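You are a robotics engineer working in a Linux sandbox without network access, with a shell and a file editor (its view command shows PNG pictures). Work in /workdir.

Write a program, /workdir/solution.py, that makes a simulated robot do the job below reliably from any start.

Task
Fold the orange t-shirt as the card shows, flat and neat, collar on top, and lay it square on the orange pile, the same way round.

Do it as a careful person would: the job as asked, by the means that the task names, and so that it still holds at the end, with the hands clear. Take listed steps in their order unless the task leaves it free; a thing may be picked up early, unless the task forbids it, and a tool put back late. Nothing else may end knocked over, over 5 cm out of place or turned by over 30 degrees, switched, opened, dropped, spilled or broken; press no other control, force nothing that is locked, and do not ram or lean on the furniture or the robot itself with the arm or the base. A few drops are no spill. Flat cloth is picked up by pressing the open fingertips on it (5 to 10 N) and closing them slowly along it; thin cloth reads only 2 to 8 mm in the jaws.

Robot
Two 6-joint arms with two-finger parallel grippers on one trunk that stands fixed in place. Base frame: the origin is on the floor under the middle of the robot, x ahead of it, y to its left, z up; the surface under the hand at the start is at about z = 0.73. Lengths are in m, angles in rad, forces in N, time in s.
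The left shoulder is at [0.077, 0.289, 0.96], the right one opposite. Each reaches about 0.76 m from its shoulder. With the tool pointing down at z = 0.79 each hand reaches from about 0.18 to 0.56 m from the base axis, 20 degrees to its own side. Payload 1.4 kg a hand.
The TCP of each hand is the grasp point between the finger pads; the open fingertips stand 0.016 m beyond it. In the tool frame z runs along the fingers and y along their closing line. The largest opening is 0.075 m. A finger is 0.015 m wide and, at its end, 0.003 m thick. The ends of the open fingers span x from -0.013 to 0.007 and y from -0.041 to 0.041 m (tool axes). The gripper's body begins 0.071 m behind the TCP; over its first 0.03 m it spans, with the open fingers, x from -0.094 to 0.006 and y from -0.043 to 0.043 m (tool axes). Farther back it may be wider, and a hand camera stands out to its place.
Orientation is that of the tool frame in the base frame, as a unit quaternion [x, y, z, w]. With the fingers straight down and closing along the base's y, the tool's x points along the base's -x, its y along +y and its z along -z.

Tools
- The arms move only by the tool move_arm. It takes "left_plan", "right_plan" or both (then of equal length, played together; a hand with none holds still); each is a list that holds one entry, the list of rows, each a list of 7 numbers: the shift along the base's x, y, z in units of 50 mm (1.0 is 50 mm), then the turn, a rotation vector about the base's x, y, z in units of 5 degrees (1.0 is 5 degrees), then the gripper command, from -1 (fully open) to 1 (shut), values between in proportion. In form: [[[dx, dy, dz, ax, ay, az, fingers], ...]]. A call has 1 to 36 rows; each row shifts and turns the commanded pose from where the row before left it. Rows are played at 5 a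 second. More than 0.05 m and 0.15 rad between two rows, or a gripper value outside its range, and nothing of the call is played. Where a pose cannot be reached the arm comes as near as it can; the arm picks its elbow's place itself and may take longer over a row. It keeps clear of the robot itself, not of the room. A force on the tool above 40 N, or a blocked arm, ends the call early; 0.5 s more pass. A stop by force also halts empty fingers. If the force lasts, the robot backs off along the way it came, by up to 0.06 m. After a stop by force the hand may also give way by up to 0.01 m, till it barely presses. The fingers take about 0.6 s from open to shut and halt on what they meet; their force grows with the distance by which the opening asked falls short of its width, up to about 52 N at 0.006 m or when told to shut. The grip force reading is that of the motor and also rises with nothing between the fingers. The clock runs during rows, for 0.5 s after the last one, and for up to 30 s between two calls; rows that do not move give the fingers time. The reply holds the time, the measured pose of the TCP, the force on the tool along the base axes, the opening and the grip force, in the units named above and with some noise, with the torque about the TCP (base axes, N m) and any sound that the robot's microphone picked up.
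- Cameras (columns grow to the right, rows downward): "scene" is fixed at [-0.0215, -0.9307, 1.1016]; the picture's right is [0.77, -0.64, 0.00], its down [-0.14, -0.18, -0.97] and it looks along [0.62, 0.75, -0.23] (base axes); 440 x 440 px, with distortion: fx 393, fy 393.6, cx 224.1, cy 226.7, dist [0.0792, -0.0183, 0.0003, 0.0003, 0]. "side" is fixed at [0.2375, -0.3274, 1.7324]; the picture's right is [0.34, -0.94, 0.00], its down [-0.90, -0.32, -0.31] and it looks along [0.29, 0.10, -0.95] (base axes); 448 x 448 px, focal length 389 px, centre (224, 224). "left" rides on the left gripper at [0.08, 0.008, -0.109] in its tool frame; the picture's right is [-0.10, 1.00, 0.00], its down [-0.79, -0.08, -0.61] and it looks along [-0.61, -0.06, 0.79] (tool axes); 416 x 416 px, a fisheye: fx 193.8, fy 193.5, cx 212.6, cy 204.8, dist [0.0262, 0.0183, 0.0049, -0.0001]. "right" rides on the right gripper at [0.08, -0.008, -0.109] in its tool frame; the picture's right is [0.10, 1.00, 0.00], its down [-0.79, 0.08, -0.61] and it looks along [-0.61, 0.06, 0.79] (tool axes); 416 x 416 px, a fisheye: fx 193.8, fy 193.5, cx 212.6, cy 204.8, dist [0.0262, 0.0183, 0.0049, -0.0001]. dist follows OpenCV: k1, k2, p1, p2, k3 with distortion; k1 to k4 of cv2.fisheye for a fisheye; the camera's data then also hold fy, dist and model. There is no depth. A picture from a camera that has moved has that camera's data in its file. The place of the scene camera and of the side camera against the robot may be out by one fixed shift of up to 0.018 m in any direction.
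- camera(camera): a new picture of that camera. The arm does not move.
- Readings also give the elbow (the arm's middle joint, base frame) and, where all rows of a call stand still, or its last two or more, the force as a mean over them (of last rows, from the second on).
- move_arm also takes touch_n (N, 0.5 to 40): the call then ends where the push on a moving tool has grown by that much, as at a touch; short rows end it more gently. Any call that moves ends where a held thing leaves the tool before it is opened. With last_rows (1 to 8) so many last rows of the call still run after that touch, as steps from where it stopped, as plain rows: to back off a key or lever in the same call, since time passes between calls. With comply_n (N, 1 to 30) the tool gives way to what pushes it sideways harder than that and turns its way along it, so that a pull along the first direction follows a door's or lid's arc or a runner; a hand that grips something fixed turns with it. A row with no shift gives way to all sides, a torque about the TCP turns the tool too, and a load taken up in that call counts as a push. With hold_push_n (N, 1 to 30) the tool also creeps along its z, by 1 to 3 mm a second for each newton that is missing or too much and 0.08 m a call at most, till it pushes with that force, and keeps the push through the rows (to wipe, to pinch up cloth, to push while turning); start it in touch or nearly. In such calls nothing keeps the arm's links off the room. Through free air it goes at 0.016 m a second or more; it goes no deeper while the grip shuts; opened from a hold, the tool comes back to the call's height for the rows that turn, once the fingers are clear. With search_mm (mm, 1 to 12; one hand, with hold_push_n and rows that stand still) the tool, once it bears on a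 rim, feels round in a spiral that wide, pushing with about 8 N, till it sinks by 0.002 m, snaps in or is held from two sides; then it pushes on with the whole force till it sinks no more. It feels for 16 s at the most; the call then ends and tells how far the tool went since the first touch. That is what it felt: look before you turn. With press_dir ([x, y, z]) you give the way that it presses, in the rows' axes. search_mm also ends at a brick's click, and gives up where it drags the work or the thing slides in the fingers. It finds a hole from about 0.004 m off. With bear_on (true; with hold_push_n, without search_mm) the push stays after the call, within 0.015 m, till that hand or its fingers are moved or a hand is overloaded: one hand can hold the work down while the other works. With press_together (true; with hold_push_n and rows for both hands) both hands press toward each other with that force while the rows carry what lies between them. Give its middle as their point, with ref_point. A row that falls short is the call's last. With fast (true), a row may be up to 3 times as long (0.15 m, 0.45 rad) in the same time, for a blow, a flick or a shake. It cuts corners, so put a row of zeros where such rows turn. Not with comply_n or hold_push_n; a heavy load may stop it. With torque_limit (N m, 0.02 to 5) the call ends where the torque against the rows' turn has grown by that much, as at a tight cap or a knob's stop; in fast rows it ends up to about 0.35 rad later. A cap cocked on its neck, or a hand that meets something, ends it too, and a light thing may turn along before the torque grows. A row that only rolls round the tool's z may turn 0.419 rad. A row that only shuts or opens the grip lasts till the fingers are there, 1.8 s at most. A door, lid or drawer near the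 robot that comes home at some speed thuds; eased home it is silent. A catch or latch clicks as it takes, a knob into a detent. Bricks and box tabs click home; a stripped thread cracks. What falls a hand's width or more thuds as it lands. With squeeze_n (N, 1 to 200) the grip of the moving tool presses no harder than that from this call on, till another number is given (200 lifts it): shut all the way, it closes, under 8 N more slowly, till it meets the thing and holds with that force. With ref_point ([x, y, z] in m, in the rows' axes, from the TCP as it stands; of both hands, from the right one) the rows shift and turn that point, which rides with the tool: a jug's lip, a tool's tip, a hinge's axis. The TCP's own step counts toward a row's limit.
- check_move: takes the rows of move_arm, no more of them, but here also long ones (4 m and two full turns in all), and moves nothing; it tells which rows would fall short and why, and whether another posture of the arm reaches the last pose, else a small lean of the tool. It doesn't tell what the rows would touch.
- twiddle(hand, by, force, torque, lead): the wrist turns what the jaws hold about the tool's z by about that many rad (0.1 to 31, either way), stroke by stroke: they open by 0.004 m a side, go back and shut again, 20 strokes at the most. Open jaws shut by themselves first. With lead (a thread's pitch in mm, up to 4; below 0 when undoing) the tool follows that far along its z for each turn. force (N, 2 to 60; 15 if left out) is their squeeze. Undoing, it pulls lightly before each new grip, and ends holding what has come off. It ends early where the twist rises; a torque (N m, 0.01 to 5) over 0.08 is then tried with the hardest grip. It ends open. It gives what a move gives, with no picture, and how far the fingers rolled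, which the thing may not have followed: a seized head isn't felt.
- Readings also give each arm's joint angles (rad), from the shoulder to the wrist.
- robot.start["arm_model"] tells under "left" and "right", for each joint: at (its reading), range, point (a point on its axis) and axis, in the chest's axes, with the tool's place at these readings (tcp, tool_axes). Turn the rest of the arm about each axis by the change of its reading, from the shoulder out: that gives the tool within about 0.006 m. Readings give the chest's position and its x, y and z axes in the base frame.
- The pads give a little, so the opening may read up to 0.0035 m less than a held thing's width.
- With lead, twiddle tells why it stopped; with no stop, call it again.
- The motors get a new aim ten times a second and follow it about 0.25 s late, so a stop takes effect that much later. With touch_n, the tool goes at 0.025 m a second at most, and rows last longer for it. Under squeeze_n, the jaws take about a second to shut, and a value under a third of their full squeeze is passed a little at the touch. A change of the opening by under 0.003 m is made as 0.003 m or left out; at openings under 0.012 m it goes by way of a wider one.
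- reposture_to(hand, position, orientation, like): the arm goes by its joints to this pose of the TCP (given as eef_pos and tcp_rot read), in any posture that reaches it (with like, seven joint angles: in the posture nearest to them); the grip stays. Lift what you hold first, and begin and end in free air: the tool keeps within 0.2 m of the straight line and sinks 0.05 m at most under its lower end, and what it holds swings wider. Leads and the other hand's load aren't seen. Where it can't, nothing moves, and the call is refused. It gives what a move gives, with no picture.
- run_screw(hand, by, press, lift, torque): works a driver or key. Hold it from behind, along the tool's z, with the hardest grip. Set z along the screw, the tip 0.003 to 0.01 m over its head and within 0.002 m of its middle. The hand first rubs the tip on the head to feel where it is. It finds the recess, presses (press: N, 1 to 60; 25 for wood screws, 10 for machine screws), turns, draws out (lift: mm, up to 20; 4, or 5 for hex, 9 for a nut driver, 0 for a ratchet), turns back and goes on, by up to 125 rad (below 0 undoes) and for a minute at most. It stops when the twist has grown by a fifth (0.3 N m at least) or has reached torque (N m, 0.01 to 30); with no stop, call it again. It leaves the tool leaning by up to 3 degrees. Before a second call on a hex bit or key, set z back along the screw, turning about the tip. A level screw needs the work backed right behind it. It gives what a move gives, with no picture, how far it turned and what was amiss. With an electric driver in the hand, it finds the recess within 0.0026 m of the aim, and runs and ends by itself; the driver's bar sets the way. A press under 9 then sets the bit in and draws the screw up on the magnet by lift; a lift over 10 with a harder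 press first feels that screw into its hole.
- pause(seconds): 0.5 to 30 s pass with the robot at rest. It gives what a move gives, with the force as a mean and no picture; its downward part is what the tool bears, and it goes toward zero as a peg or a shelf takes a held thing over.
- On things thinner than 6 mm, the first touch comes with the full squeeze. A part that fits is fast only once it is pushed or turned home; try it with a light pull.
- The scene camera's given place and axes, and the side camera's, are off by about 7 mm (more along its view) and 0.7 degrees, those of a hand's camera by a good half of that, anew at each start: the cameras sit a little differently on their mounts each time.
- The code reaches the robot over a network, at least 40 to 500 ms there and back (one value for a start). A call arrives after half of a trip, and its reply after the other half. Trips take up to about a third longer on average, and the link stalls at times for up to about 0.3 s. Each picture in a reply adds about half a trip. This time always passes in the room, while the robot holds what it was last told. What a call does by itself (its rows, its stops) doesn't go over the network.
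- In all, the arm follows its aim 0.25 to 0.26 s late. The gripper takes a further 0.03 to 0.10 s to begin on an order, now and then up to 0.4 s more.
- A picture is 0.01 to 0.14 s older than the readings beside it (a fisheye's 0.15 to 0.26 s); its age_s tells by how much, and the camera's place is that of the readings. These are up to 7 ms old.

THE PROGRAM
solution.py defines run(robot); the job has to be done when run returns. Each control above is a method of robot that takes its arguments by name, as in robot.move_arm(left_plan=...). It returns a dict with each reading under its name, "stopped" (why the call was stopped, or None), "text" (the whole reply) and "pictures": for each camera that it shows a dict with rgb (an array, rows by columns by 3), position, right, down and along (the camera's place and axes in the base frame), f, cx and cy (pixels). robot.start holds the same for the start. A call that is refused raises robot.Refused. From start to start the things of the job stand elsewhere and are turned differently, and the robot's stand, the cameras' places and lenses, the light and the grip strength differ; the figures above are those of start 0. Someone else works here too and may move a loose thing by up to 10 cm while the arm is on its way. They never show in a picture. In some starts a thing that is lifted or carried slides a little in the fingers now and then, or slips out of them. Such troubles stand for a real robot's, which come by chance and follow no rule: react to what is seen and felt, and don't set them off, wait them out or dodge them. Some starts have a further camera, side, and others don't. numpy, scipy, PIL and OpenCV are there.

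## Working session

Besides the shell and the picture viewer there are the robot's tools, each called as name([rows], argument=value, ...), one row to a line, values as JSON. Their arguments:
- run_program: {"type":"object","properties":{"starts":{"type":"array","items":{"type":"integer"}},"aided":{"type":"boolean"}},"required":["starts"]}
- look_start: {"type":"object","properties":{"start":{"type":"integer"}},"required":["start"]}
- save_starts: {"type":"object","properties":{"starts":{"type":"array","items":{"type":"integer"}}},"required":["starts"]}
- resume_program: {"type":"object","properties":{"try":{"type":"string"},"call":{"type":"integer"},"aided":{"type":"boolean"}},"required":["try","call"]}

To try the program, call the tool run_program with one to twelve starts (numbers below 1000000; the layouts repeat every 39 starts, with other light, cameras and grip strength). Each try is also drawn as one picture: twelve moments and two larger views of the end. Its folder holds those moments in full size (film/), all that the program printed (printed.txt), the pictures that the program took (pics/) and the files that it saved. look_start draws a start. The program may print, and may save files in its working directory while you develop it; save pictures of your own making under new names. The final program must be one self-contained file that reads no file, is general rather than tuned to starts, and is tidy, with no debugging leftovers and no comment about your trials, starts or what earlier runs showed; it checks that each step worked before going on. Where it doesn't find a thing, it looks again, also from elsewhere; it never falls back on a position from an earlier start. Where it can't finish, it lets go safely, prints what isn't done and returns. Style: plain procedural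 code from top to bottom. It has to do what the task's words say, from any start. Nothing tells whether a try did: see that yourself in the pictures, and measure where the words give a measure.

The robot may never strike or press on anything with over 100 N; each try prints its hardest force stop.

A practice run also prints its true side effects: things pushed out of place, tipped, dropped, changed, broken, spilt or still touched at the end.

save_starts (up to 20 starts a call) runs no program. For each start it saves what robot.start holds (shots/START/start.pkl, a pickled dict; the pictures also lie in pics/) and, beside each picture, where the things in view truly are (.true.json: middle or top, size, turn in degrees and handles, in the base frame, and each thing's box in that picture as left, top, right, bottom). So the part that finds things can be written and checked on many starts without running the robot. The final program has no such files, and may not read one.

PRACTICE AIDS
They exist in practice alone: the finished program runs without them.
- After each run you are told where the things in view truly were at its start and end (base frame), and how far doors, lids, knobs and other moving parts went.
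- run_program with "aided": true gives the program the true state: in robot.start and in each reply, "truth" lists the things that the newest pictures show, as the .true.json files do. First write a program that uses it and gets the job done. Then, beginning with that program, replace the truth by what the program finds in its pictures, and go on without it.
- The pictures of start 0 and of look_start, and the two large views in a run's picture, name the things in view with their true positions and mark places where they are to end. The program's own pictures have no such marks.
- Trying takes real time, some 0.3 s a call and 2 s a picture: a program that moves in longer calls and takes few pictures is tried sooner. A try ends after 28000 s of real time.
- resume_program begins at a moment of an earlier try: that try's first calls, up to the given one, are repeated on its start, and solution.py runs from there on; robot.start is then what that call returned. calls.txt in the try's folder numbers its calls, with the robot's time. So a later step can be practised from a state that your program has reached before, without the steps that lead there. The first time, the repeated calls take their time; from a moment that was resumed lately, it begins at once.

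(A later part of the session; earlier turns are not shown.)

```bash
cd /workdir && cat src/b_hands.py dev/harness.py dev/e5.py dev/build.sh dev/sheet.py
```

```text
# ---------------------------------------------------------------- looking and handling

def at_height(xy, z):
    return np.array([xy[0], xy[1], z])


def facing(hand, lean=0.0, yaw=0.0):
    """Closing along x with the camera outboard, leaning toward the other hand, then turned by yaw (degrees)."""
    return tool(yaw - 90 * SIDE[hand], lean, yaw - 90 * SIDE[hand])


def level(hand, xy, R, z=TABLE + CLOTH):
    """R, tilted about its closing line as far as it takes to reach a place with both fingertips level."""
    return reachable(hand, at_height(xy, z), R, [R[:, 1], -R[:, 1]])


def survey():
    """Look at the flat shirt from many postures and learn the arms' errors from its outline."""
    move({hand: [((0.36, 0.17 * SIDE[hand], 0.99), tool(0, 10), WIDEST)] for hand in HANDS}, rest=3)
    views = take(*HANDS)
    frame, cover = spot(views, OUTLINE, np.radians(np.arange(-180, 180, 6)))
    middle = np.clip(placed(frame, [0.25, 0])[1], -0.1, 0.1)
    for x, y, z, yaw, tilt, toward in ((0.31, 0.12, 0.84, 0, 0, 0), (0.43, 0.16, 0.86, 45, 12, -20),
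                                      (0.56, 0.17, 1.05, 0, 50, -10), (0.58, 0.13, 0.86, -15, 35, -15),
                                      (0.46, 0.24, 0.88, -45, 0, 0), (0.31, 0.17, 0.87, -95, 0, 0),
                                      (0.42, 0.19, 0.97, -90, 15, -90)):
        move({hand: [((x, middle + s * y, z), tool(s * yaw, tilt, s * toward))] for hand, s in SIDE.items()}, rest=3)
        views += take(*HANDS)
    frame, misses = calibrate(views, frame)
    note('survey', frame, cover, np.round(np.array(misses) * 1e3, 1), *[S.error[h] for h in HANDS])
    return frame, views


def raised(hand, z=0.82):
    """A waypoint straight above the fingertips."""
    return at_height(where(hand)[0], max(where(hand)[0][2], z)), None, None, 0


def look(centre):
    """Pictures of both hands from above a place on the table."""
    x = np.clip(centre[0], 0.3, 0.5)
    move({hand: [raised(hand), ((x, centre[1] + 0.19 * s, 0.97), facing(hand, 15), WIDEST)] for hand, s in SIDE.items()},
         speed=0.24, rest=3)
    return take(*HANDS)


def touch_down(grips, opening, push):
    """Set the fingertips down at their (place, orientation) and press."""
    move({hand: [(tip + 0.07 * UP, R, opening, 0), (tip + 0.03 * UP,), (tip + 0.012 * UP,)]
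          for hand, (tip, R) in grips.items()}, rest=1)
    settle(grips, 0.004, 1)
    move({hand: [(tip,), (None, None, None, push)] for hand, (tip, R) in grips.items()}, rest=1)


def pinch(grips, opening=0.04, push=8):
    """Press the open fingertips on the cloth and close them slowly along it; tell whether all hands hold it."""
    touch_down(grips, opening, push)
    openings = [*np.linspace(opening, 0, 6)[1:], 0, 0]
    play({hand: [(S.aim[hand][0] - 0.0004 * (k % 2) * UP, S.aim[hand][1], w) for k, w in enumerate(openings, 1)]
          for hand in grips})
    for hand in grips:
        S.goal[hand] = (*where(hand), 0.0, push)
    note('PINCH', [(h, np.round((where(h)[0] - grips[h][0]) * 1e3), width(h), S.now[h + '_finger_force']) for h in grips])
    return all(width(hand) > 0.001 for hand in grips)


def let_go(hands, opening=0.03):
    move({hand: [(S.goal[hand][0] + 0.0005 * UP, None, opening, 0), (S.goal[hand][0] + 0.001 * UP,),
                 (S.goal[hand][0] + 0.002 * UP,), (S.goal[hand][0] + 0.07 * UP,)] for hand in hands}, speed=0.18)


def frame_at(centre, angle, local_centre):
    return np.r_[np.asarray(centre) - spin2(angle) @ local_centre, angle]


def slide(frame, stops, spots, yaws, z=TABLE + CLOTH, middle=(0.25, 0.0)):
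    """Slide the shirt under two shut fingertips at its own spots, its middle going through stops (x, y, angle)."""
    touch_down({hand: (at_height(placed(frame, spots[hand]), z), tool(yaws[hand])) for hand in HANDS}, 0, 4)
    last, paths = np.r_[placed(frame, middle), frame[2]], {hand: [] for hand in HANDS}
    for stop in np.array(stops):
        count = int(np.ceil(abs(stop[2] - last[2]) / 0.13 + 0.001))
        for x, y, angle in np.linspace(last, stop, count + 1)[1:]:
            for hand in HANDS:
                place = placed(frame_at((x, y), angle, middle), spots[hand])
                paths[hand].append((at_height(place, z), tool(yaws[hand] + np.degrees(angle - frame[2]))))
        last = stop
    move(paths, speed=0.18, rest=1)
    return frame_at(last[:2], last[2], middle)


def locate(views, outline, guess, z=TABLE + CLOTH):
    """The frame of an outline that should lie near a guess, how well it covers the cloth, and the cloth's rim."""
    centre = placed(guess, (outline.min(0) + outline.max(0)) / 2)
    frame, cover = spot(views, outline, guess[2] + np.radians(np.arange(-40, 41, 4)), z,
                        lambda xy: np.linalg.norm(xy - centre, axis=-1) < 0.15)
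    points = rim_of(views, z)
    return refine(points, outline, frame), cover, points


# ---- dev harness
import os,re,time,pickle,builtins
np.set_printoptions(precision=4,suppress=True,linewidth=220)
LOG=open('log.txt','w');T0=time.time()
_m=re.search(r'start(\d+)',os.getcwd());START=int(_m.group(1)) if _m else -1
def note(*a): builtins.print(*a,file=LOG,flush=True)
REC=[]
def trace(steps):
    REC.append((dict(S.aim),{k:v for k,v in S.now.items() if k not in('pictures','truth')}));pickle.dump(REC,open('rec.pkl','wb'))
    r=S.now;notes=[l[:200] for l in r['text'].split('\n') if 'reach' in l or 'sound' in l.lower() or 'short' in l]
    note('  t=%.1f w=%.0f'%(r['time'],time.time()-T0),*['%s %s err%s F%s w%.4f'%(h[0],where(h)[0],np.round((where(h)[0]-S.goal[h][0])*1e3).astype(int),np.round(r[h+'_force']).astype(int),r[h+'_grip_width']) for h in steps],r['stopped'] or '',*notes)
NPIC=[0]
def save(name,im):
    NPIC[0]+=1;cv2.imwrite('v%02d_%s.jpg'%(NPIC[0],name),im[:,:,::-1],[1,92])
def composite(views,z=TABLE+CLOTH,x=(0.1,0.8),y=(-0.6,0.5),res=0.0015,marks=()):
    xy=grid(x[0],x[1],y[0],y[1],res)[::-1,::-1];P=np.concatenate([xy,np.full(xy.shape[:2]+(1,),z)],-1)
    tot=np.zeros(xy.shape[:2]+(3,));W=np.zeros(xy.shape[:2])
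    for v in views:
        d=P-eye(v)[0];w=(1.0001-sample(v,v.hidden.astype(np.float32),P))*(d[...,2]/(d**2).sum(-1))**8
        tot+=w[...,None]*sample(v,v.picture['rgb'],P);W+=w
    im=(tot/W[...,None]).astype(np.uint8).copy();o=im.copy()
    px=lambda p:(int(round((xy[0,0,1]-p[1])/res)),int(round((xy[0,0,0]-p[0])/res)))
    for g in np.arange(-1,1,0.1):
        cv2.line(o,px((g,1)),px((g,-1)),(0,255,255),1);cv2.line(o,px((0,g)),px((1,g)),(0,255,255),1)
    im=cv2.addWeighted(im,0.8,o,0.2,0)
    for g in np.arange(-1,1,0.1):
        cv2.putText(im,'%.1f'%g,(2,px((g,0))[1]),0,0.4,(0,0,255),1);cv2.putText(im,'%.1f'%g,(px((0,g))[0],12),0,0.4,(0,0,255),1)
    for m in marks:
        m=np.atleast_2d(m)
        if len(m)==1: cv2.circle(im,px(m[0]),3,(0,255,0),1)
        else: cv2.polylines(im,[np.array([px(p) for p in m])],True,(0,0,255),1)
    return im
def snap(name,*cams):
    for c in cams:
        try: r=S.robot.camera(camera=c)
        except Exception as e: continue
        save(name+'_'+c,r['pictures'][c]['rgb'])
    truth(r)
def truth(r):
    for t in r.get('truth',[]):
        if t['name']=='orange t-shirt': note('   truth',t['own_corners'],'neck',t['neck'],'top',t['top_z'],'open',t['lies_open'],{k:v for k,v in t.items() if k not in('name','centre','corners','own_corners','neck','top_z','lies_open','box')})
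def overview(name,c=(0.45,0),**k):
    V=look(c);save(name,composite(V,**k));return V
DRY=False
def seq(*W): return {h:[w[h] for w in W] for h in W[0]}
def cut(lo,hi):
    return np.array([(u,np.clip(v,lo,hi)) for u,v in [(0,.182),(.297,.182),(.281,.218),(.383,.279),(.455,.155)]*(hi>0.2)+[(0,hi),(0.476,hi)]*(hi<0.2)+[(.5,.058),(.484,0.03),(.484,-0.03),(.5,-.058)]+[(.455,-.155),(.383,-.279),(.281,-.218),(.297,-.182),(0,-.182)]*(lo<-0.2)+[(0.476,lo),(0,lo)]*(lo>-0.2)])
PILE=np.array([(-.122,-.1075),(.122,-.1075),(.122,.1075),(-.122,.1075)])
def see(name,outline,guess,z=TABLE+CLOTH):
    V=look(placed(guess,(outline.min(0)+outline.max(0))/2))
    if DRY: return guess,None
    f,cover,pts=locate(V,outline,guess,z);note('SEE',name,'guess',guess,'found',f,'cover %.2f'%cover)
    c=placed(f,[0.25,0]);save(name,composite(V,z,x=(0.12,0.8),y=(c[1]-0.36,c[1]+0.36),res=0.0013,marks=[placed(f,outline)]))
    return f,local_to(f,pts)
def run(robot):
    begin(robot)
    frame,views=survey();c0=frame[1];h0=frame[0]
    lay,wB,T={9:('out',.04,1),12:('in',.04,1),14:('out',.03,2),8:('out',.03,1),15:('out',.05,2),19:('in',.05,2),
       0:('out',.04,1),10:('in',.03,3),3:('out',.04,1),11:('out',.035,1),1:('in',.04,2),16:('out',.035,3)}[START]
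    if DRY: pile=np.array([h0+0.16,c0-0.39,0])
    else:
        pile,cover=spot(views,PILE,np.radians(np.arange(-44,45,4)),0.768,lambda xy:outline_distance(OUTLINE,local_to(frame,xy.reshape(-1,2))).reshape(xy.shape[:2])>0.08);note('pile0',pile,cover)
    V=[]
    for dy,yaw in((0.03,0),(0.08,90)):
        move({'right':[((pile[0]+(0.08 if yaw==0 else 0.02),pile[1]+(0.0 if yaw==0 else dy),0.93),tool(yaw,6))]},rest=3);V+=take('right')
    if not DRY:
        for v in V: note('pile',refine(rim_of([v],0.768),PILE,pile))
        pile=refine(rim_of(V,0.768),PILE,pile);note('PILE',pile,np.degrees(pile[2])-90)
        save('pile',composite(V,0.768,x=(pile[0]-.2,pile[0]+.2),y=(pile[1]-.2,pile[1]+.2),res=0.001,marks=[placed(pile,PILE)]))
    move({'right':[((0.45,-0.2,0.95),facing('right',10))]})
    q=-np.pi/2;yc=c0+0.08;xc=0.46 if lay=='out' else 0.41
    g=slide(frame,[(0.47,c0+0.085,q*0.3),(0.47,c0+0.085,q*0.7),(xc,yc-(0 if lay=='out' else 0.04),q)],{'left':(0.11,0.14),'right':(0.39,-0.15)},{'left':0,'right':90})
    f,_=see('turned',OUTLINE,g)
    a=-1 if lay=='out' else 1;vA=0.108
    pinch({h:(at_height(placed(f,[u,a*vA]),0.733),facing(h)) for h,u in(('left',0.014),('right',0.459))})
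    yy=np.linalg.norm((where('left')[0]-where('right')[0])[:2])/2+0.002;xp=placed(f,[0.25,a*vA])[0]
    def wp(x,z,tilt,*r): return {h:((x,yc+0.013+s*yy,z),tool(-s*90,tilt),*r) for h,s in SIDE.items()}
    if lay=='out':
        move(seq(wp(xp,0.76,0,0,0),wp(xp,0.95,10),wp(0.32,1.10,30),wp(0.25,1.145,35)),speed=0.18,rest=3);snap('hang','scene')
        move(seq(wp(0.255,1.125,30),wp(0.44,0.94,10),wp(0.62,0.765,25),wp(0.63,0.75,27)),speed=0.17);xA=0.63
    else:
        move(seq(wp(xp,0.76,0,0,0),wp(xp,0.95,25),wp(0.58,1.10,55),wp(0.64,1.145,68)),speed=0.18,rest=3);snap('hang','scene')
        move(seq(wp(0.635,1.125,65),wp(0.45,0.94,15),wp(0.27,0.765,0),wp(0.26,0.75,0)),speed=0.17);xA=0.26
    let_go(HANDS)
    a=-a;O=cut(-1,0.105) if a<0 else cut(-0.105,1);O=cut(-1,0.105) if lay=='out' else cut(-0.105,1)
    b=-1 if lay=='out' else 1
    f,pts=see('flipped',O,frame_at((xA+b*0.105,yc),q,(0.25,0)));snap('flipped','scene')
    if not DRY: note('foldA',edge(pts,(0.04,-b*0.105),(0.44,-b*0.105)),'sideB',edge(pts,(0.02,b*0.182),(0.26,b*0.182)))
    P={'left':np.array([0.014,b*(0.178-wB/2)]),'right':np.array([0.365,b*(0.262-wB/2)])}
    G={}
    for h in HANDS:
        p=placed(f,P[h]);R=facing(h,0,np.degrees(f[2]-q));tip=at_height(p,0.733)
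        G[h]=(tip,R if room(h,tip,R)>0.008 else level(h,p,tool(0)))
    pinch(G,wB)
    L=0.103
    def pt(h,t,z):
        r=abs(P[h][1])-L;e=2*r-wB/2-0.01
        return at_height(placed(f,P[h]-[0,b*e*t]),0.733+z[0]+z[1]*r)
    move({h:[(pt(h,0.04,(0.015,0.1)),None,0,0),(pt(h,0.3,(0.005,0.65)),),(pt(h,0.55,(0.005,0.75)),),(pt(h,0.8,(0.015,0.5)),),(pt(h,1,(0.026,0)),turn(np.radians(-20*b)*np.array([0,1,0]))@G[h][1])] for h in HANDS},speed=0.15,rest=1)
    let_go(HANDS);O=cut(-0.105,0.105)
    f,pts=see('sides',O,f,0.738);snap('sides','scene')
    if not DRY: note('edges',edge(pts,(0.04,0.105),(0.44,0.105)),edge(pts,(0.04,-0.105),(0.44,-0.105)))
    cF=max(-0.03 if T<3 else -0.1,c0-0.05)
    g=slide(f,[(0.48,(yc+cF)/2,q/2),(0.485,cF,0)],{'left':(0.06,0.065),'right':(0.42,-0.065)},{'left':-90,'right':0},z=0.738)
    f,pts=see('strip',O,g,0.738)
    yaw=np.degrees(f[2]);vv=0.075
    pinch({h:(at_height(placed(f,[0.026,s*vv]),0.736),facing(h,33,yaw)) for h,s in SIDE.items()},0.045)
    def wp(u,z,tilt,*r): return {h:(at_height(placed(f,[u,s*vv]),z),turn(np.radians(-tilt)*np.array([0,1,0]))@facing(h,33,yaw),*r) for h,s in SIDE.items()}
    move(seq(wp(0.04,0.77,0,0,0),wp(0.15,0.87,0),wp(0.27,0.905,5),wp(0.39,0.85,30),wp(0.46,0.778,45)),speed=0.17,rest=1);snap('hem','scene')
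    let_go(HANDS)
    O=np.array([(0.255,0.105),(0.495,0.105),(0.495,-0.105),(0.255,-0.105)])
    f,pts=see('packet',O,f,0.742);snap('packet','scene')
    if not DRY: note('packet',*[np.round(edge(pts,O[i]*.85+O[(i+1)%4]*.15,O[i]*.15+O[(i+1)%4]*.85),3).tolist() for i in range(4) if edge(pts,O[i]*.85+O[(i+1)%4]*.15,O[i]*.15+O[(i+1)%4]*.85) is not None])
    move({'left':[((0.35,0.35,0.97),facing('left',15))]})
    h='right';yaw=np.degrees(f[2]);py=np.degrees(pile[2]);w=0.055;m=w/2+0.004
    if T==1: p=placed(f,[0.255+m,0]);y0=90;d=np.array([-1,0]);y1=-90;L=0.244
    if T==2: p=placed(f,[0.375,-0.105+m]);y0=0;d=np.array([0,1]);y1=0;L=0.21
    if T==3: p=placed(f,[0.375,0.105-m]);y0=0;d=np.array([0,-1]);y1=0;L=0.21
    if T==4: p=placed(f,[0.48-m,0]);y0=0;d=np.array([1,0]);y1=-170;L=0.244
    R=level(h,p,tool(yaw+y0));pinch({h:(at_height(p,0.742),R)},w,10)
    into=unit(placed(f,[0.375,0])-p);free=L-w-0.004
    def pl(s,z,tilt=0): return (at_height(placed(pile,d*s),z),tool(py+y1,tilt,py+np.degrees(np.arctan2(-d[1],-d[0]))))
    mid=p+into*0.08;top=0.771+free+0.035
    move({h:[(at_height(p,0.78),None,0,0),(at_height(mid,0.88),),(at_height(mid*[0.9,1],top),),(at_height((mid+placed(pile,-d*L/2))/2,top+0.01),tool((yaw+y0+py+y1)/2,15)),pl(-L/2,top)]},speed=0.15,rest=3);snap('carry','scene','side')
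    move({h:[pl(-L/2+0.01,top-0.03),pl(-L/2+free-0.01,0.805,15),pl(-L/2+free,0.795,20)]},speed=0.12,rest=1);snap('laid','scene')
    let_go([h],0.05)
    V=[]
    for dy,yw in((0.03,0),(0.08,90)):
        move({'right':[raised(h,0.9),((pile[0]+(0.08 if yw==0 else 0.02),pile[1]+(0.0 if yw==0 else dy),0.95),tool(yw,6),WIDEST)]},rest=3);V+=take('right')
    if not DRY: save('end',composite(V,0.788,x=(pile[0]-.2,pile[0]+.2),y=(pile[1]-.2,pile[1]+.2),res=0.001,marks=[placed(pile,PILE)]));snap('end','scene')
#!/bin/bash
# usage: build.sh experiment.py
cd /workdir; cat src/*.py dev/harness.py dev/$1 > solution.py; python3 -c "import ast;ast.parse(open('/workdir/solution.py').read())"
import sys,cv2,numpy as np,os,re
def sheet(files,out,cols=4,size=480):
    ims=[]
    for f in files:
        im=cv2.imread(f);s=size/im.shape[1];im=cv2.resize(im,None,fx=s,fy=s,interpolation=cv2.INTER_CUBIC if s>1 else cv2.INTER_AREA)[:,:size]
        m=re.search(r'start(\d+)',f);t=(m.group(1)+':' if m else '')+os.path.basename(f)[:-4]
        cv2.putText(im,t,(25,30),0,0.55,(0,0,0),4);cv2.putText(im,t,(25,30),0,0.55,(0,255,255),1);ims.append(im)
    rows=[]
    for i in range(0,len(ims),cols):
        r=ims[i:i+cols];H=max(x.shape[0] for x in r);c=np.zeros((H,size*cols,3),np.uint8)
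        for k,x in enumerate(r): c[:x.shape[0],k*size:k*size+x.shape[1]]=x
        rows.append(c)
    cv2.imwrite(out,np.vstack(rows))
if __name__=='__main__':
    sheet(sys.argv[3:],'/tmp/s.png',int(sys.argv[1]),int(sys.argv[2]))
```

```bash
cd /workdir && ls runs/010_start9 && python3 dev/sheet.py 6 330 runs/010_start{9,12,14,8,15,19,0,10,3,11,1,16}/v*_flipped.jpg && cp /tmp/s.png /tmp/s1.png && python3 dev/sheet.py 6 330 runs/010_start{9,12,14,8,15,19,0,10,3,11,1,16}/v*_sides.jpg && cp /tmp/s.png /tmp/s2.png
```

```text
calls.txt
film
film.png
log.txt
pics
printed.txt
rec.pkl
solution.py
v01_pile.jpg
v02_turned.jpg
v03_hang_scene.jpg
v04_flipped.jpg
v05_flipped_scene.jpg
v06_sides.jpg
v07_sides_scene.jpg
v08_strip.jpg
v09_hem_scene.jpg
v10_packet.jpg
v11_packet_scene.jpg
v12_carry_scene.jpg
v13_carry_side.jpg
v14_laid_scene.jpg
v15_end.jpg
v16_end_scene.jpg
```

View /tmp/s1.png

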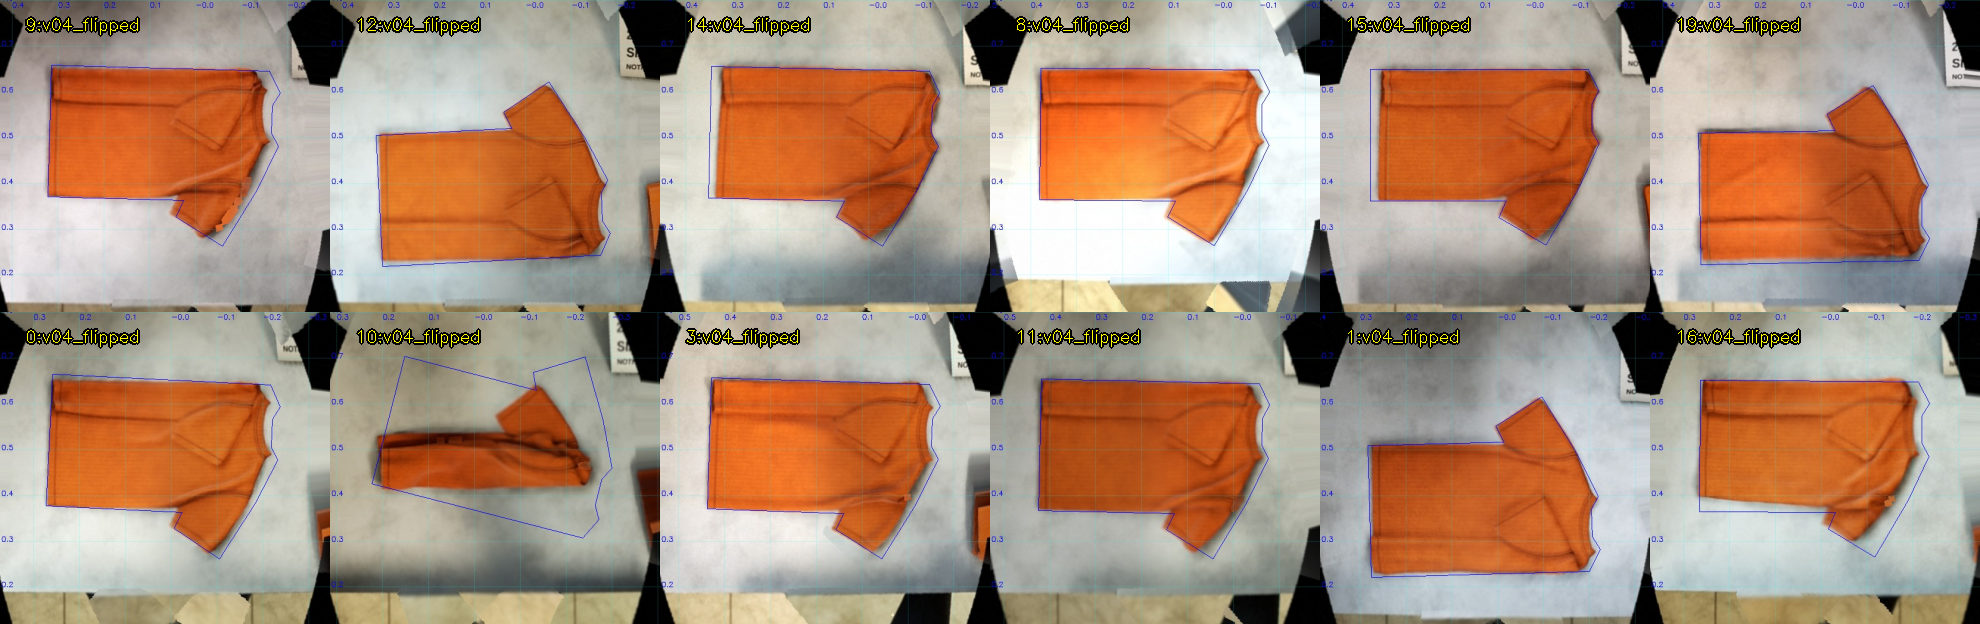

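View /tmp/s2.png

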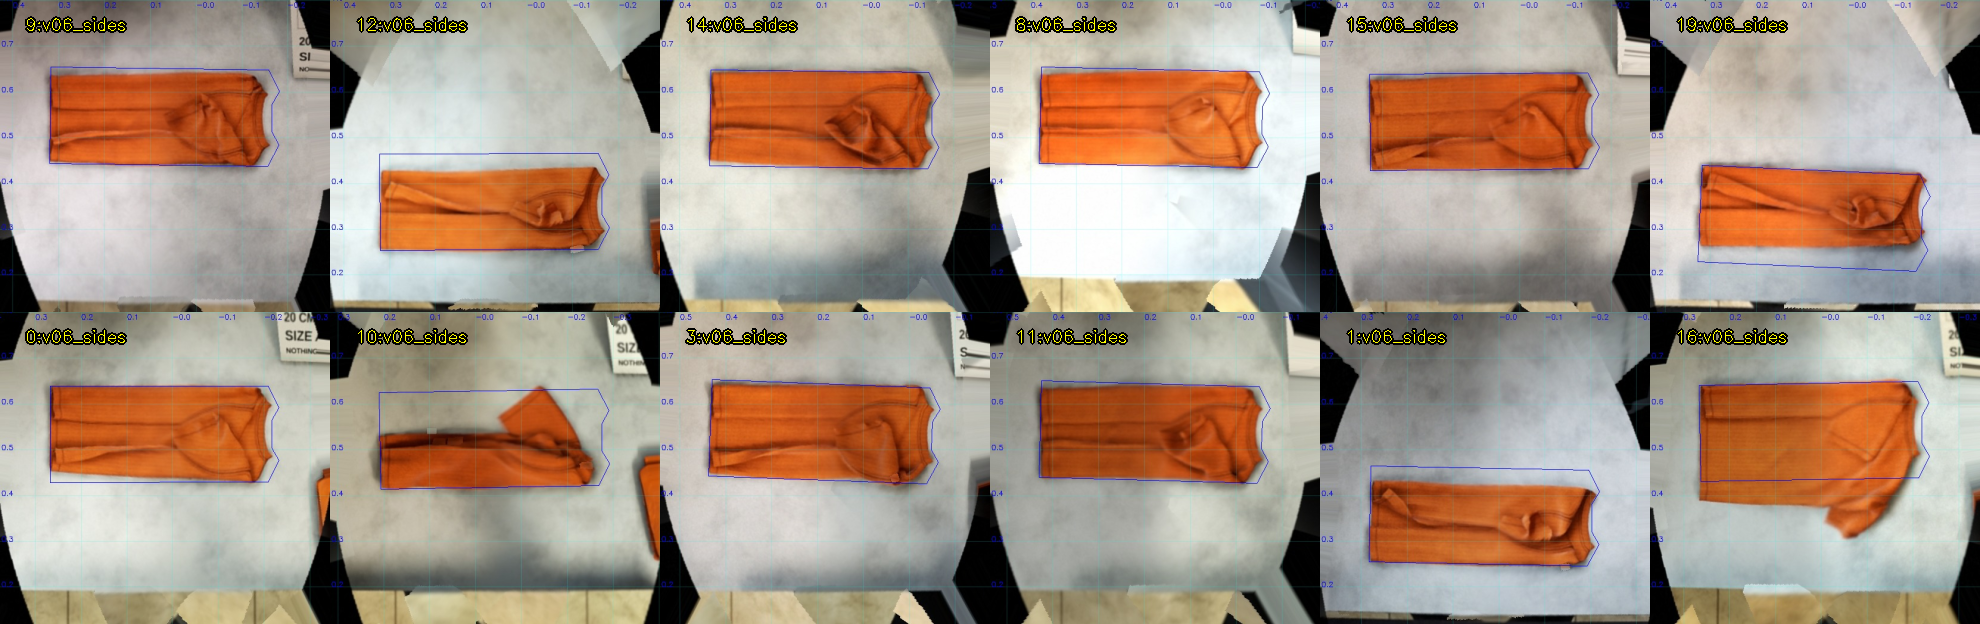

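```bash
cd /workdir && python3 dev/sheet.py 6 330 runs/010_start{9,12,14,8,15,19,0,10,3,11,1,16}/v*_packet.jpg && cp /tmp/s.png /tmp/s1.png && python3 dev/sheet.py 6 330 runs/010_start{9,12,14,8,15,19,0,10,3,11,1,16}/v*_end.jpg && cp /tmp/s.png /tmp/s2.png
```

```text
(no output)
```

View /tmp/s1.png

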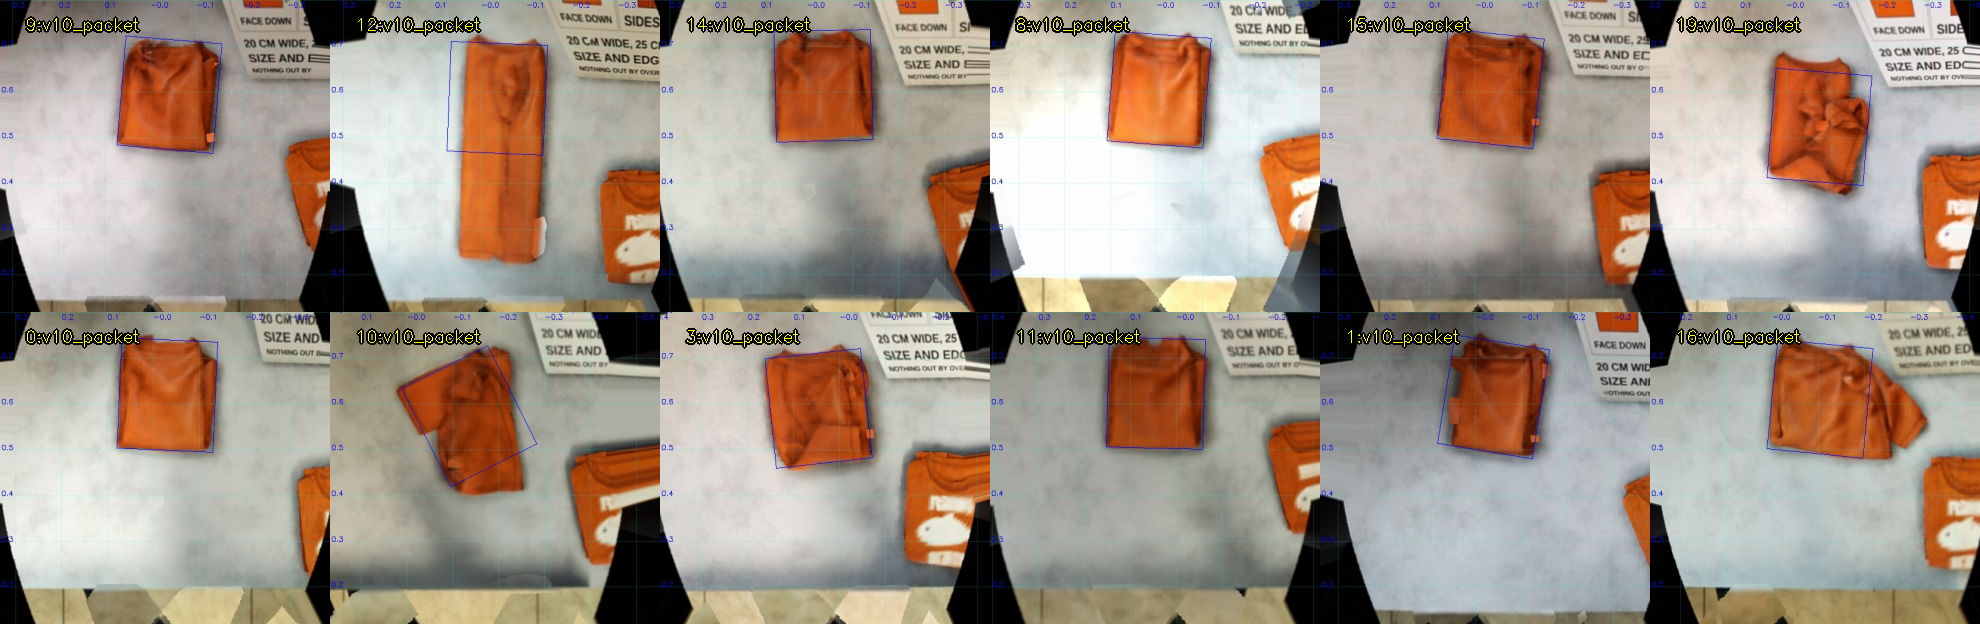

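View /tmp/s2.png

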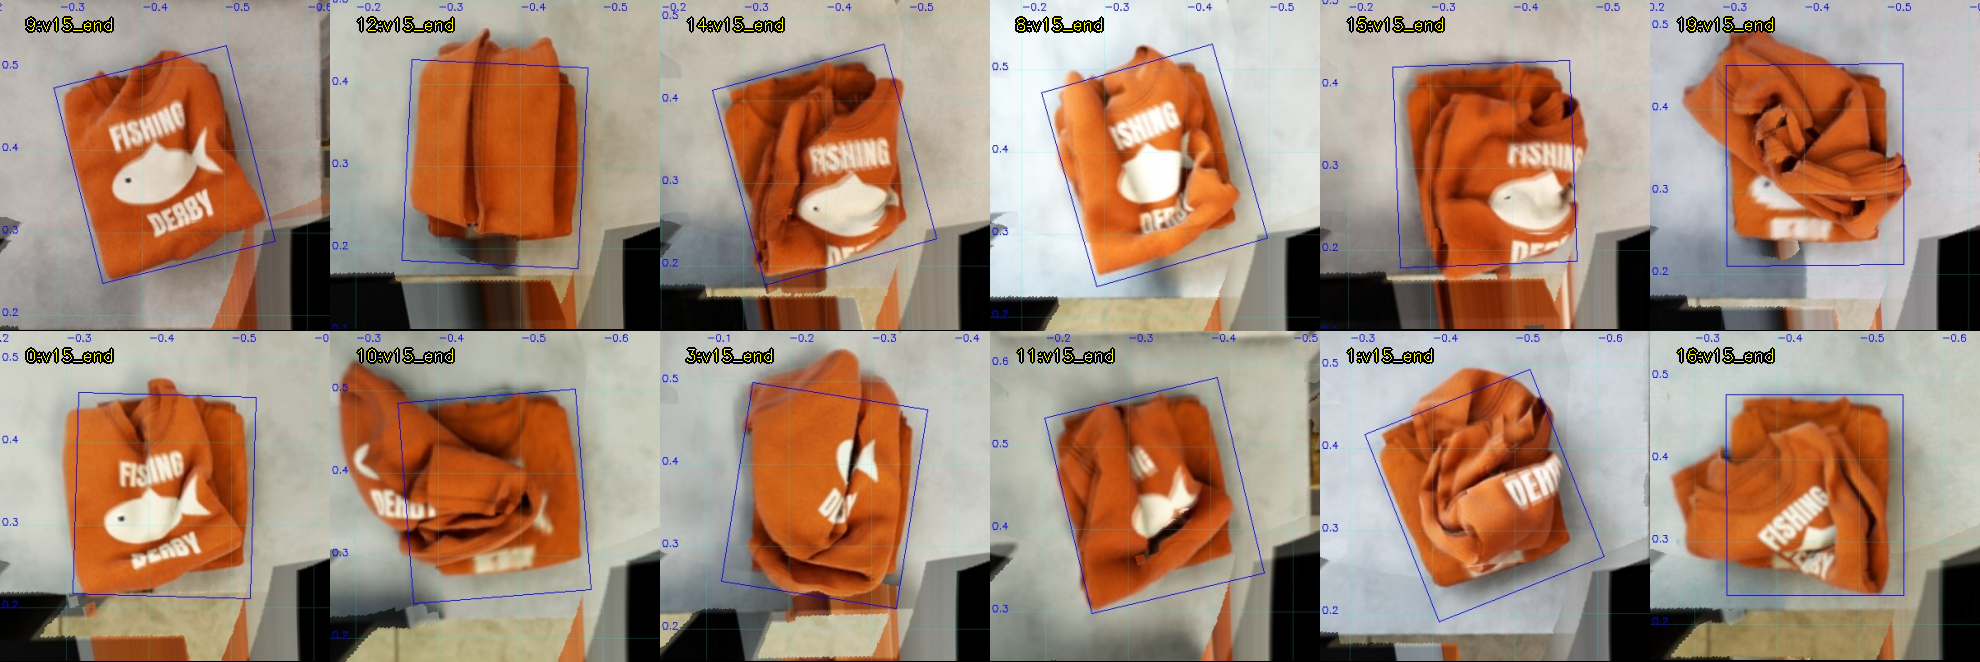

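```bash
cd /workdir && for n in 9 10 1 16; do echo == $n; grep -n -B1 -i "force\|stop\|blocked" runs/010_start$n/log.txt | cut -c1-260; done; for n in 9 12 14 8 15 19 0 10 3 11 1 16; do echo == $n; grep "PINCH" runs/010_start$n/log.txt | sed 's/array//g; s/PINCH//' | tr -d '\n' | cut -c1-700; echo; done
```

```text
== 9
55-  t=125.2 w=607 l [0.2338 0.0509 0.7419] err[-4  3 -6] F[ 0  0 -3] w0.0449 r [ 0.2345 -0.1029  0.7474] err[ 0  0 -1] F[ 1  0 -4] w0.0452 
56:  t=126.6 w=619 l [0.2433 0.0405 0.7382] err[ 5 -7  2] F[-1  1  1] w0.0449 r [ 0.231  -0.1063  0.7334] err[-3 -4 -3] F[ 0 -2  6] w0.0452 stopped in row 4 (right hand): the force on the tool passed its limit at 40 N (the readings are from after the stop); th
== 10
27-  t=67.3 w=281 l [0.6366 0.2143 1.1358] err[-3 -4 -9] F[-6  1 -3] w0.0025 r [ 0.6399 -0.2294  1.1354] err[  0   1 -10] F[-6 -2 -4] w0.0032 
28:  t=70.3 w=327 l [0.4584 0.2168 0.9435] err[198  -1 193] F[-3  0 -1] w0.0025 r [ 0.463  -0.2296  0.9478] err[203   1 198] F[-2 -1 -1] w0.0032 stopped in row 12 (right hand): the force on the tool passed its limit at 40 N (the readings are from after the sto
--
35-  t=82.0 w=355 l [0.687  0.1457 0.7511] err[5 2 6] F[ 8 -2 -1] w0.0299 r [ 0.6844 -0.2204  0.7547] err[ 8 -4 10] F[ 4  0 -2] w0.0299 
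36:  t=83.5 w=357 l [0.6806 0.1476 0.7325] err[-1  4  0] F[-1  1  2] w0.0299 r [ 0.6765 -0.2211  0.7339] err[ 0 -4  1] F[-1 -1  2] w0.0299 stopped in row 4 (left hand): the force on the tool passed its limit at 40 N (the readings are from after the stop); the 
--
47-  t=101.3 w=401 l [0.5838 0.1508 0.7473] err[-1  2 -3] F[-6  1  0] w0.0000 r [ 0.4593 -0.214   0.7468] err[-2 -1 -3] F[-3  0  0] w0.0000 
48:  t=102.7 w=414 l [0.5864 0.1493 0.7322] err[ 2  0 -6] F[ 0  0 -1] w0.0000 r [ 0.4608 -0.2135  0.7396] err[ 0 -1  2] F[0 1 3] w0.0000 stopped in row 3 (left hand): the force on the tool passed its limit at 40 N (the readings are from after the stop); the co
== 1
36-  t=75.4 w=320 l [0.4836 0.2673 0.7321] err[-1 -1 -1] F[-1  0 11] w0.0400 r [ 0.5776 -0.08    0.7316] err[-1  0 -1] F[-7 -3 12] w0.0392 
37:  t=77.7 w=340 l [0.4831 0.2689 0.7335] err[-2  0  1] F[0 0 3] w0.0112 r [ 0.5813 -0.0816  0.7354] err[ 3 -1  2] F[-2 -1  3] w0.0068 stopped in row 4 (left hand): the held thing left the tool; the commanded pose is now the measured one
--
53-  t=109.9 w=526 l [0.2558 0.0117 0.7364] err[ 5 -6  0] F[-2  1 14] w0.0446 r [ 0.2394 -0.1358  0.731 ] err[-8 -4 -5] F[-4 -5 26] w0.0443 
54:  t=110.7 w=532 l [0.2597 0.0085 0.7384] err[  9 -10   2] F[1 1 4] w0.0356 r [ 0.2427 -0.1352  0.7323] err[-5 -3 -4] F[ 0 -2  6] w0.0360 stopped in row 1 (right hand): the force on the tool passed its limit at 40 N (the readings are from after the stop); th
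== 16
38-  t=94.1 w=364 l [0.3793 0.2522 0.7283] err[-6  1 -5] F[ 0  0 10] w0.0352 r [ 0.298  -0.0995  0.7328] err[-2  0  0] F[ 0  1 13] w0.0348 
39:  t=96.9 w=384 l [0.3864 0.2526 0.7308] err[ 1  1 -2] F[-1  0  5] w0.0000 r [ 0.2972 -0.0988  0.7334] err[-2  0  0] F[-1  0  2] w0.0001 stopped in row 5 (right hand): the force on the tool passed its limit at 40 N (the readings are from after the stop); the
== 9
 [('left', ([-2.,  1., -0.]), 0.0036, 33.9), ('right', ([-0.,  1., -1.]), 0.0033, 35.2)] [('left', ([ 4.,  0., -1.]), 0.0066, 7.6), ('right', ([7., 2., 1.]), 0.0053, 8.2)] [('left', ([ 6., -8.,  4.]), 0.003, 50.0), ('right', ([-4., -4., -2.]), 0.0023, 17.0)] [('right', ([ 5., -1., -9.]), 0.005, 50.0)]

== 12
 [('left', ([1., 1., 2.]), 0.0072, 0.6), ('right', ([-5., -0.,  1.]), 0.0075, 1.3)] [('left', ([ 0., -1.,  0.]), 0.0032, 51.2), ('right', ([9., 5., 0.]), 0.0029, 51.3)] [('left', ([ 13., -11.,   0.]), 0.0072, 11.4), ('right', ([-2., -2., -3.]), 0.0078, 7.2)] [('right', ([-2., -1., -7.]), 0.009, 6.1)]

== 14
 [('left', ([0., 1., 1.]), 0.0031, 50.4), ('right', ([ 3.,  2., -0.]), 0.0031, 32.5)] [('left', ([ 4., -1.,  1.]), 0.0028, 50.0), ('right', ([7., 3., 2.]), 0.002, 50.4)] [('left', ([15., -8.,  2.]), 0.0078, 7.4), ('right', ([12.,  4., -2.]), 0.0087, 5.5)] [('right', ([13.,  8., -5.]), 0.0078, 38.5)]

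== 8
 [('left', ([-1., -0., -1.]), 0.0032, 50.5), ('right', ([-2.,  0.,  1.]), 0.0031, 55.1)] [('left', ([ 7.,  0., -1.]), 0.0029, 55.0), ('right', ([ 7., -1.,  3.]), 0.0024, 55.0)] [('left', ([10., -6.,  1.]), 0.0036, 40.6), ('right', ([13.,  6., -0.]), 0.0075, 5.9)] [('right', ([14.,  3., -4.]), 0.0066, 30.3)]

== 15
 [('left', ([-2.,  1.,  0.]), 0.0032, 47.4), ('right', ([-1., -2.,  0.]), 0.0032, 33.7)] [('left', ([3., 0., 0.]), 0.0032, 52.1), ('right', ([9., 2., 2.]), 0.0035, 52.1)] [('left', ([13., -6.,  0.]), 0.0035, 34.8), ('right', ([10.,  1., -2.]), 0.0029, 31.6)] [('right', ([ 9., 11., -4.]), 0.0077, 35.3)]

== 19
 [('left', ([-1., -0., -1.]), 0.0036, 34.4), ('right', ([-3.,  0., -0.]), 0.0029, 46.0)] [('left', ([ 1., -0., -0.]), 0.0032, 53.6), ('right', ([ 6., -2., -0.]), 0.0036, 21.4)] [('left', ([-5.,  3., -2.]), 0.0, 41.2), ('right', ([9., 2., 5.]), 0.0021, 39.7)] [('right', ([-5.,  3., -4.]), 0.0048, 54.2)]

== 0
 [('left', ([-0.,  1., -2.]), 0.0035, 51.6), ('right', ([2., 0., 0.]), 0.003, 52.1)] [('left', ([ 1., -0., -2.]), 0.0035, 44.7), ('right', ([8., 1., 1.]), 0.0027, 51.1)] [('left', ([ 6., -3., -3.]), 0.0073, 11.9), ('right', ([ 9.,  5., -1.]), 0.0035, 36.9)] [('right', ([12.,  4., -3.]), 0.0065, 21.2)]

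== 10
 [('left', ([-0., -1., -2.]), 0.0025, 52.5), ('right', ([-4., -1., -1.]), 0.0036, 37.7)] [('left', ([-1.,  3., -0.]), 0.0, 39.9), ('right', ([ 0., -3.,  1.]), 0.0, 40.1)] [('left', ([-2.,  5., -5.]), 0.0, 35.2), ('right', ([12.,  5., -1.]), 0.0025, 52.2)] [('right', ([  2., -13., -10.]), 0.0029, 44.1)]

== 3
 [('left', ([3., 2., 0.]), 0.0036, 44.5), ('right', ([-4., -1., -1.]), 0.0029, 37.4)] [('left', ([5., 1., 0.]), 0.0034, 50.1), ('right', ([ 5., -0.,  1.]), 0.0026, 40.8)] [('left', ([-15.,  12.,  28.]), 0.0, 38.5), ('right', ([12., 11., -1.]), 0.0031, 31.2)] [('right', ([ 6.,  4., -6.]), 0.0079, 31.5)]

== 11
 [('left', ([-4.,  1., -1.]), 0.0032, 39.6), ('right', ([-0., -0.,  0.]), 0.003, 41.9)] [('left', ([ 6.,  1., -1.]), 0.0028, 51.1), ('right', ([6., 0., 2.]), 0.0023, 54.1)] [('left', ([ 8., -3., -2.]), 0.009, 8.2), ('right', ([ 9.,  2., -3.]), 0.0071, 7.5)] [('right', ([ 8.,  6., -4.]), 0.0051, 54.0)]

== 1
 [('left', ([-0.,  0., -1.]), 0.0032, 52.9), ('right', ([-3., -0., -3.]), 0.0032, 51.5)] [('left', ([-2.,  0.,  1.]), 0.0112, 0.1), ('right', ([ 3., -1.,  2.]), 0.0068, 1.1)] [('left', ([  9., -10.,   2.]), 0.0356, 0.0), ('right', ([-5., -3., -4.]), 0.036, 0.1)] [('right', ([ 4., 10., -7.]), 0.0072, 28.5)]

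== 16
 [('left', ([-3., -0., -3.]), 0.0027, 56.4), ('right', ([-4., -1.,  0.]), 0.0029, 46.8)] [('left', ([ 1.,  1., -2.]), 0.0, 28.2), ('right', ([-2.,  0.,  0.]), 0.0001, 0.1)] [('left', ([ 4., -9., -3.]), 0.003, 43.2), ('right', ([10.,  2., -2.]), 0.003, 57.3)] [('right', ([14., -1., -3.]), 0.0078, 38.7)]
```

```bash
cd /workdir && python3 dev/sheet.py 4 480 runs/010_start{8,14}/v*_{strip,hem_scene,packet_scene,carry_scene}.jpg
```

```text
(no output)
```

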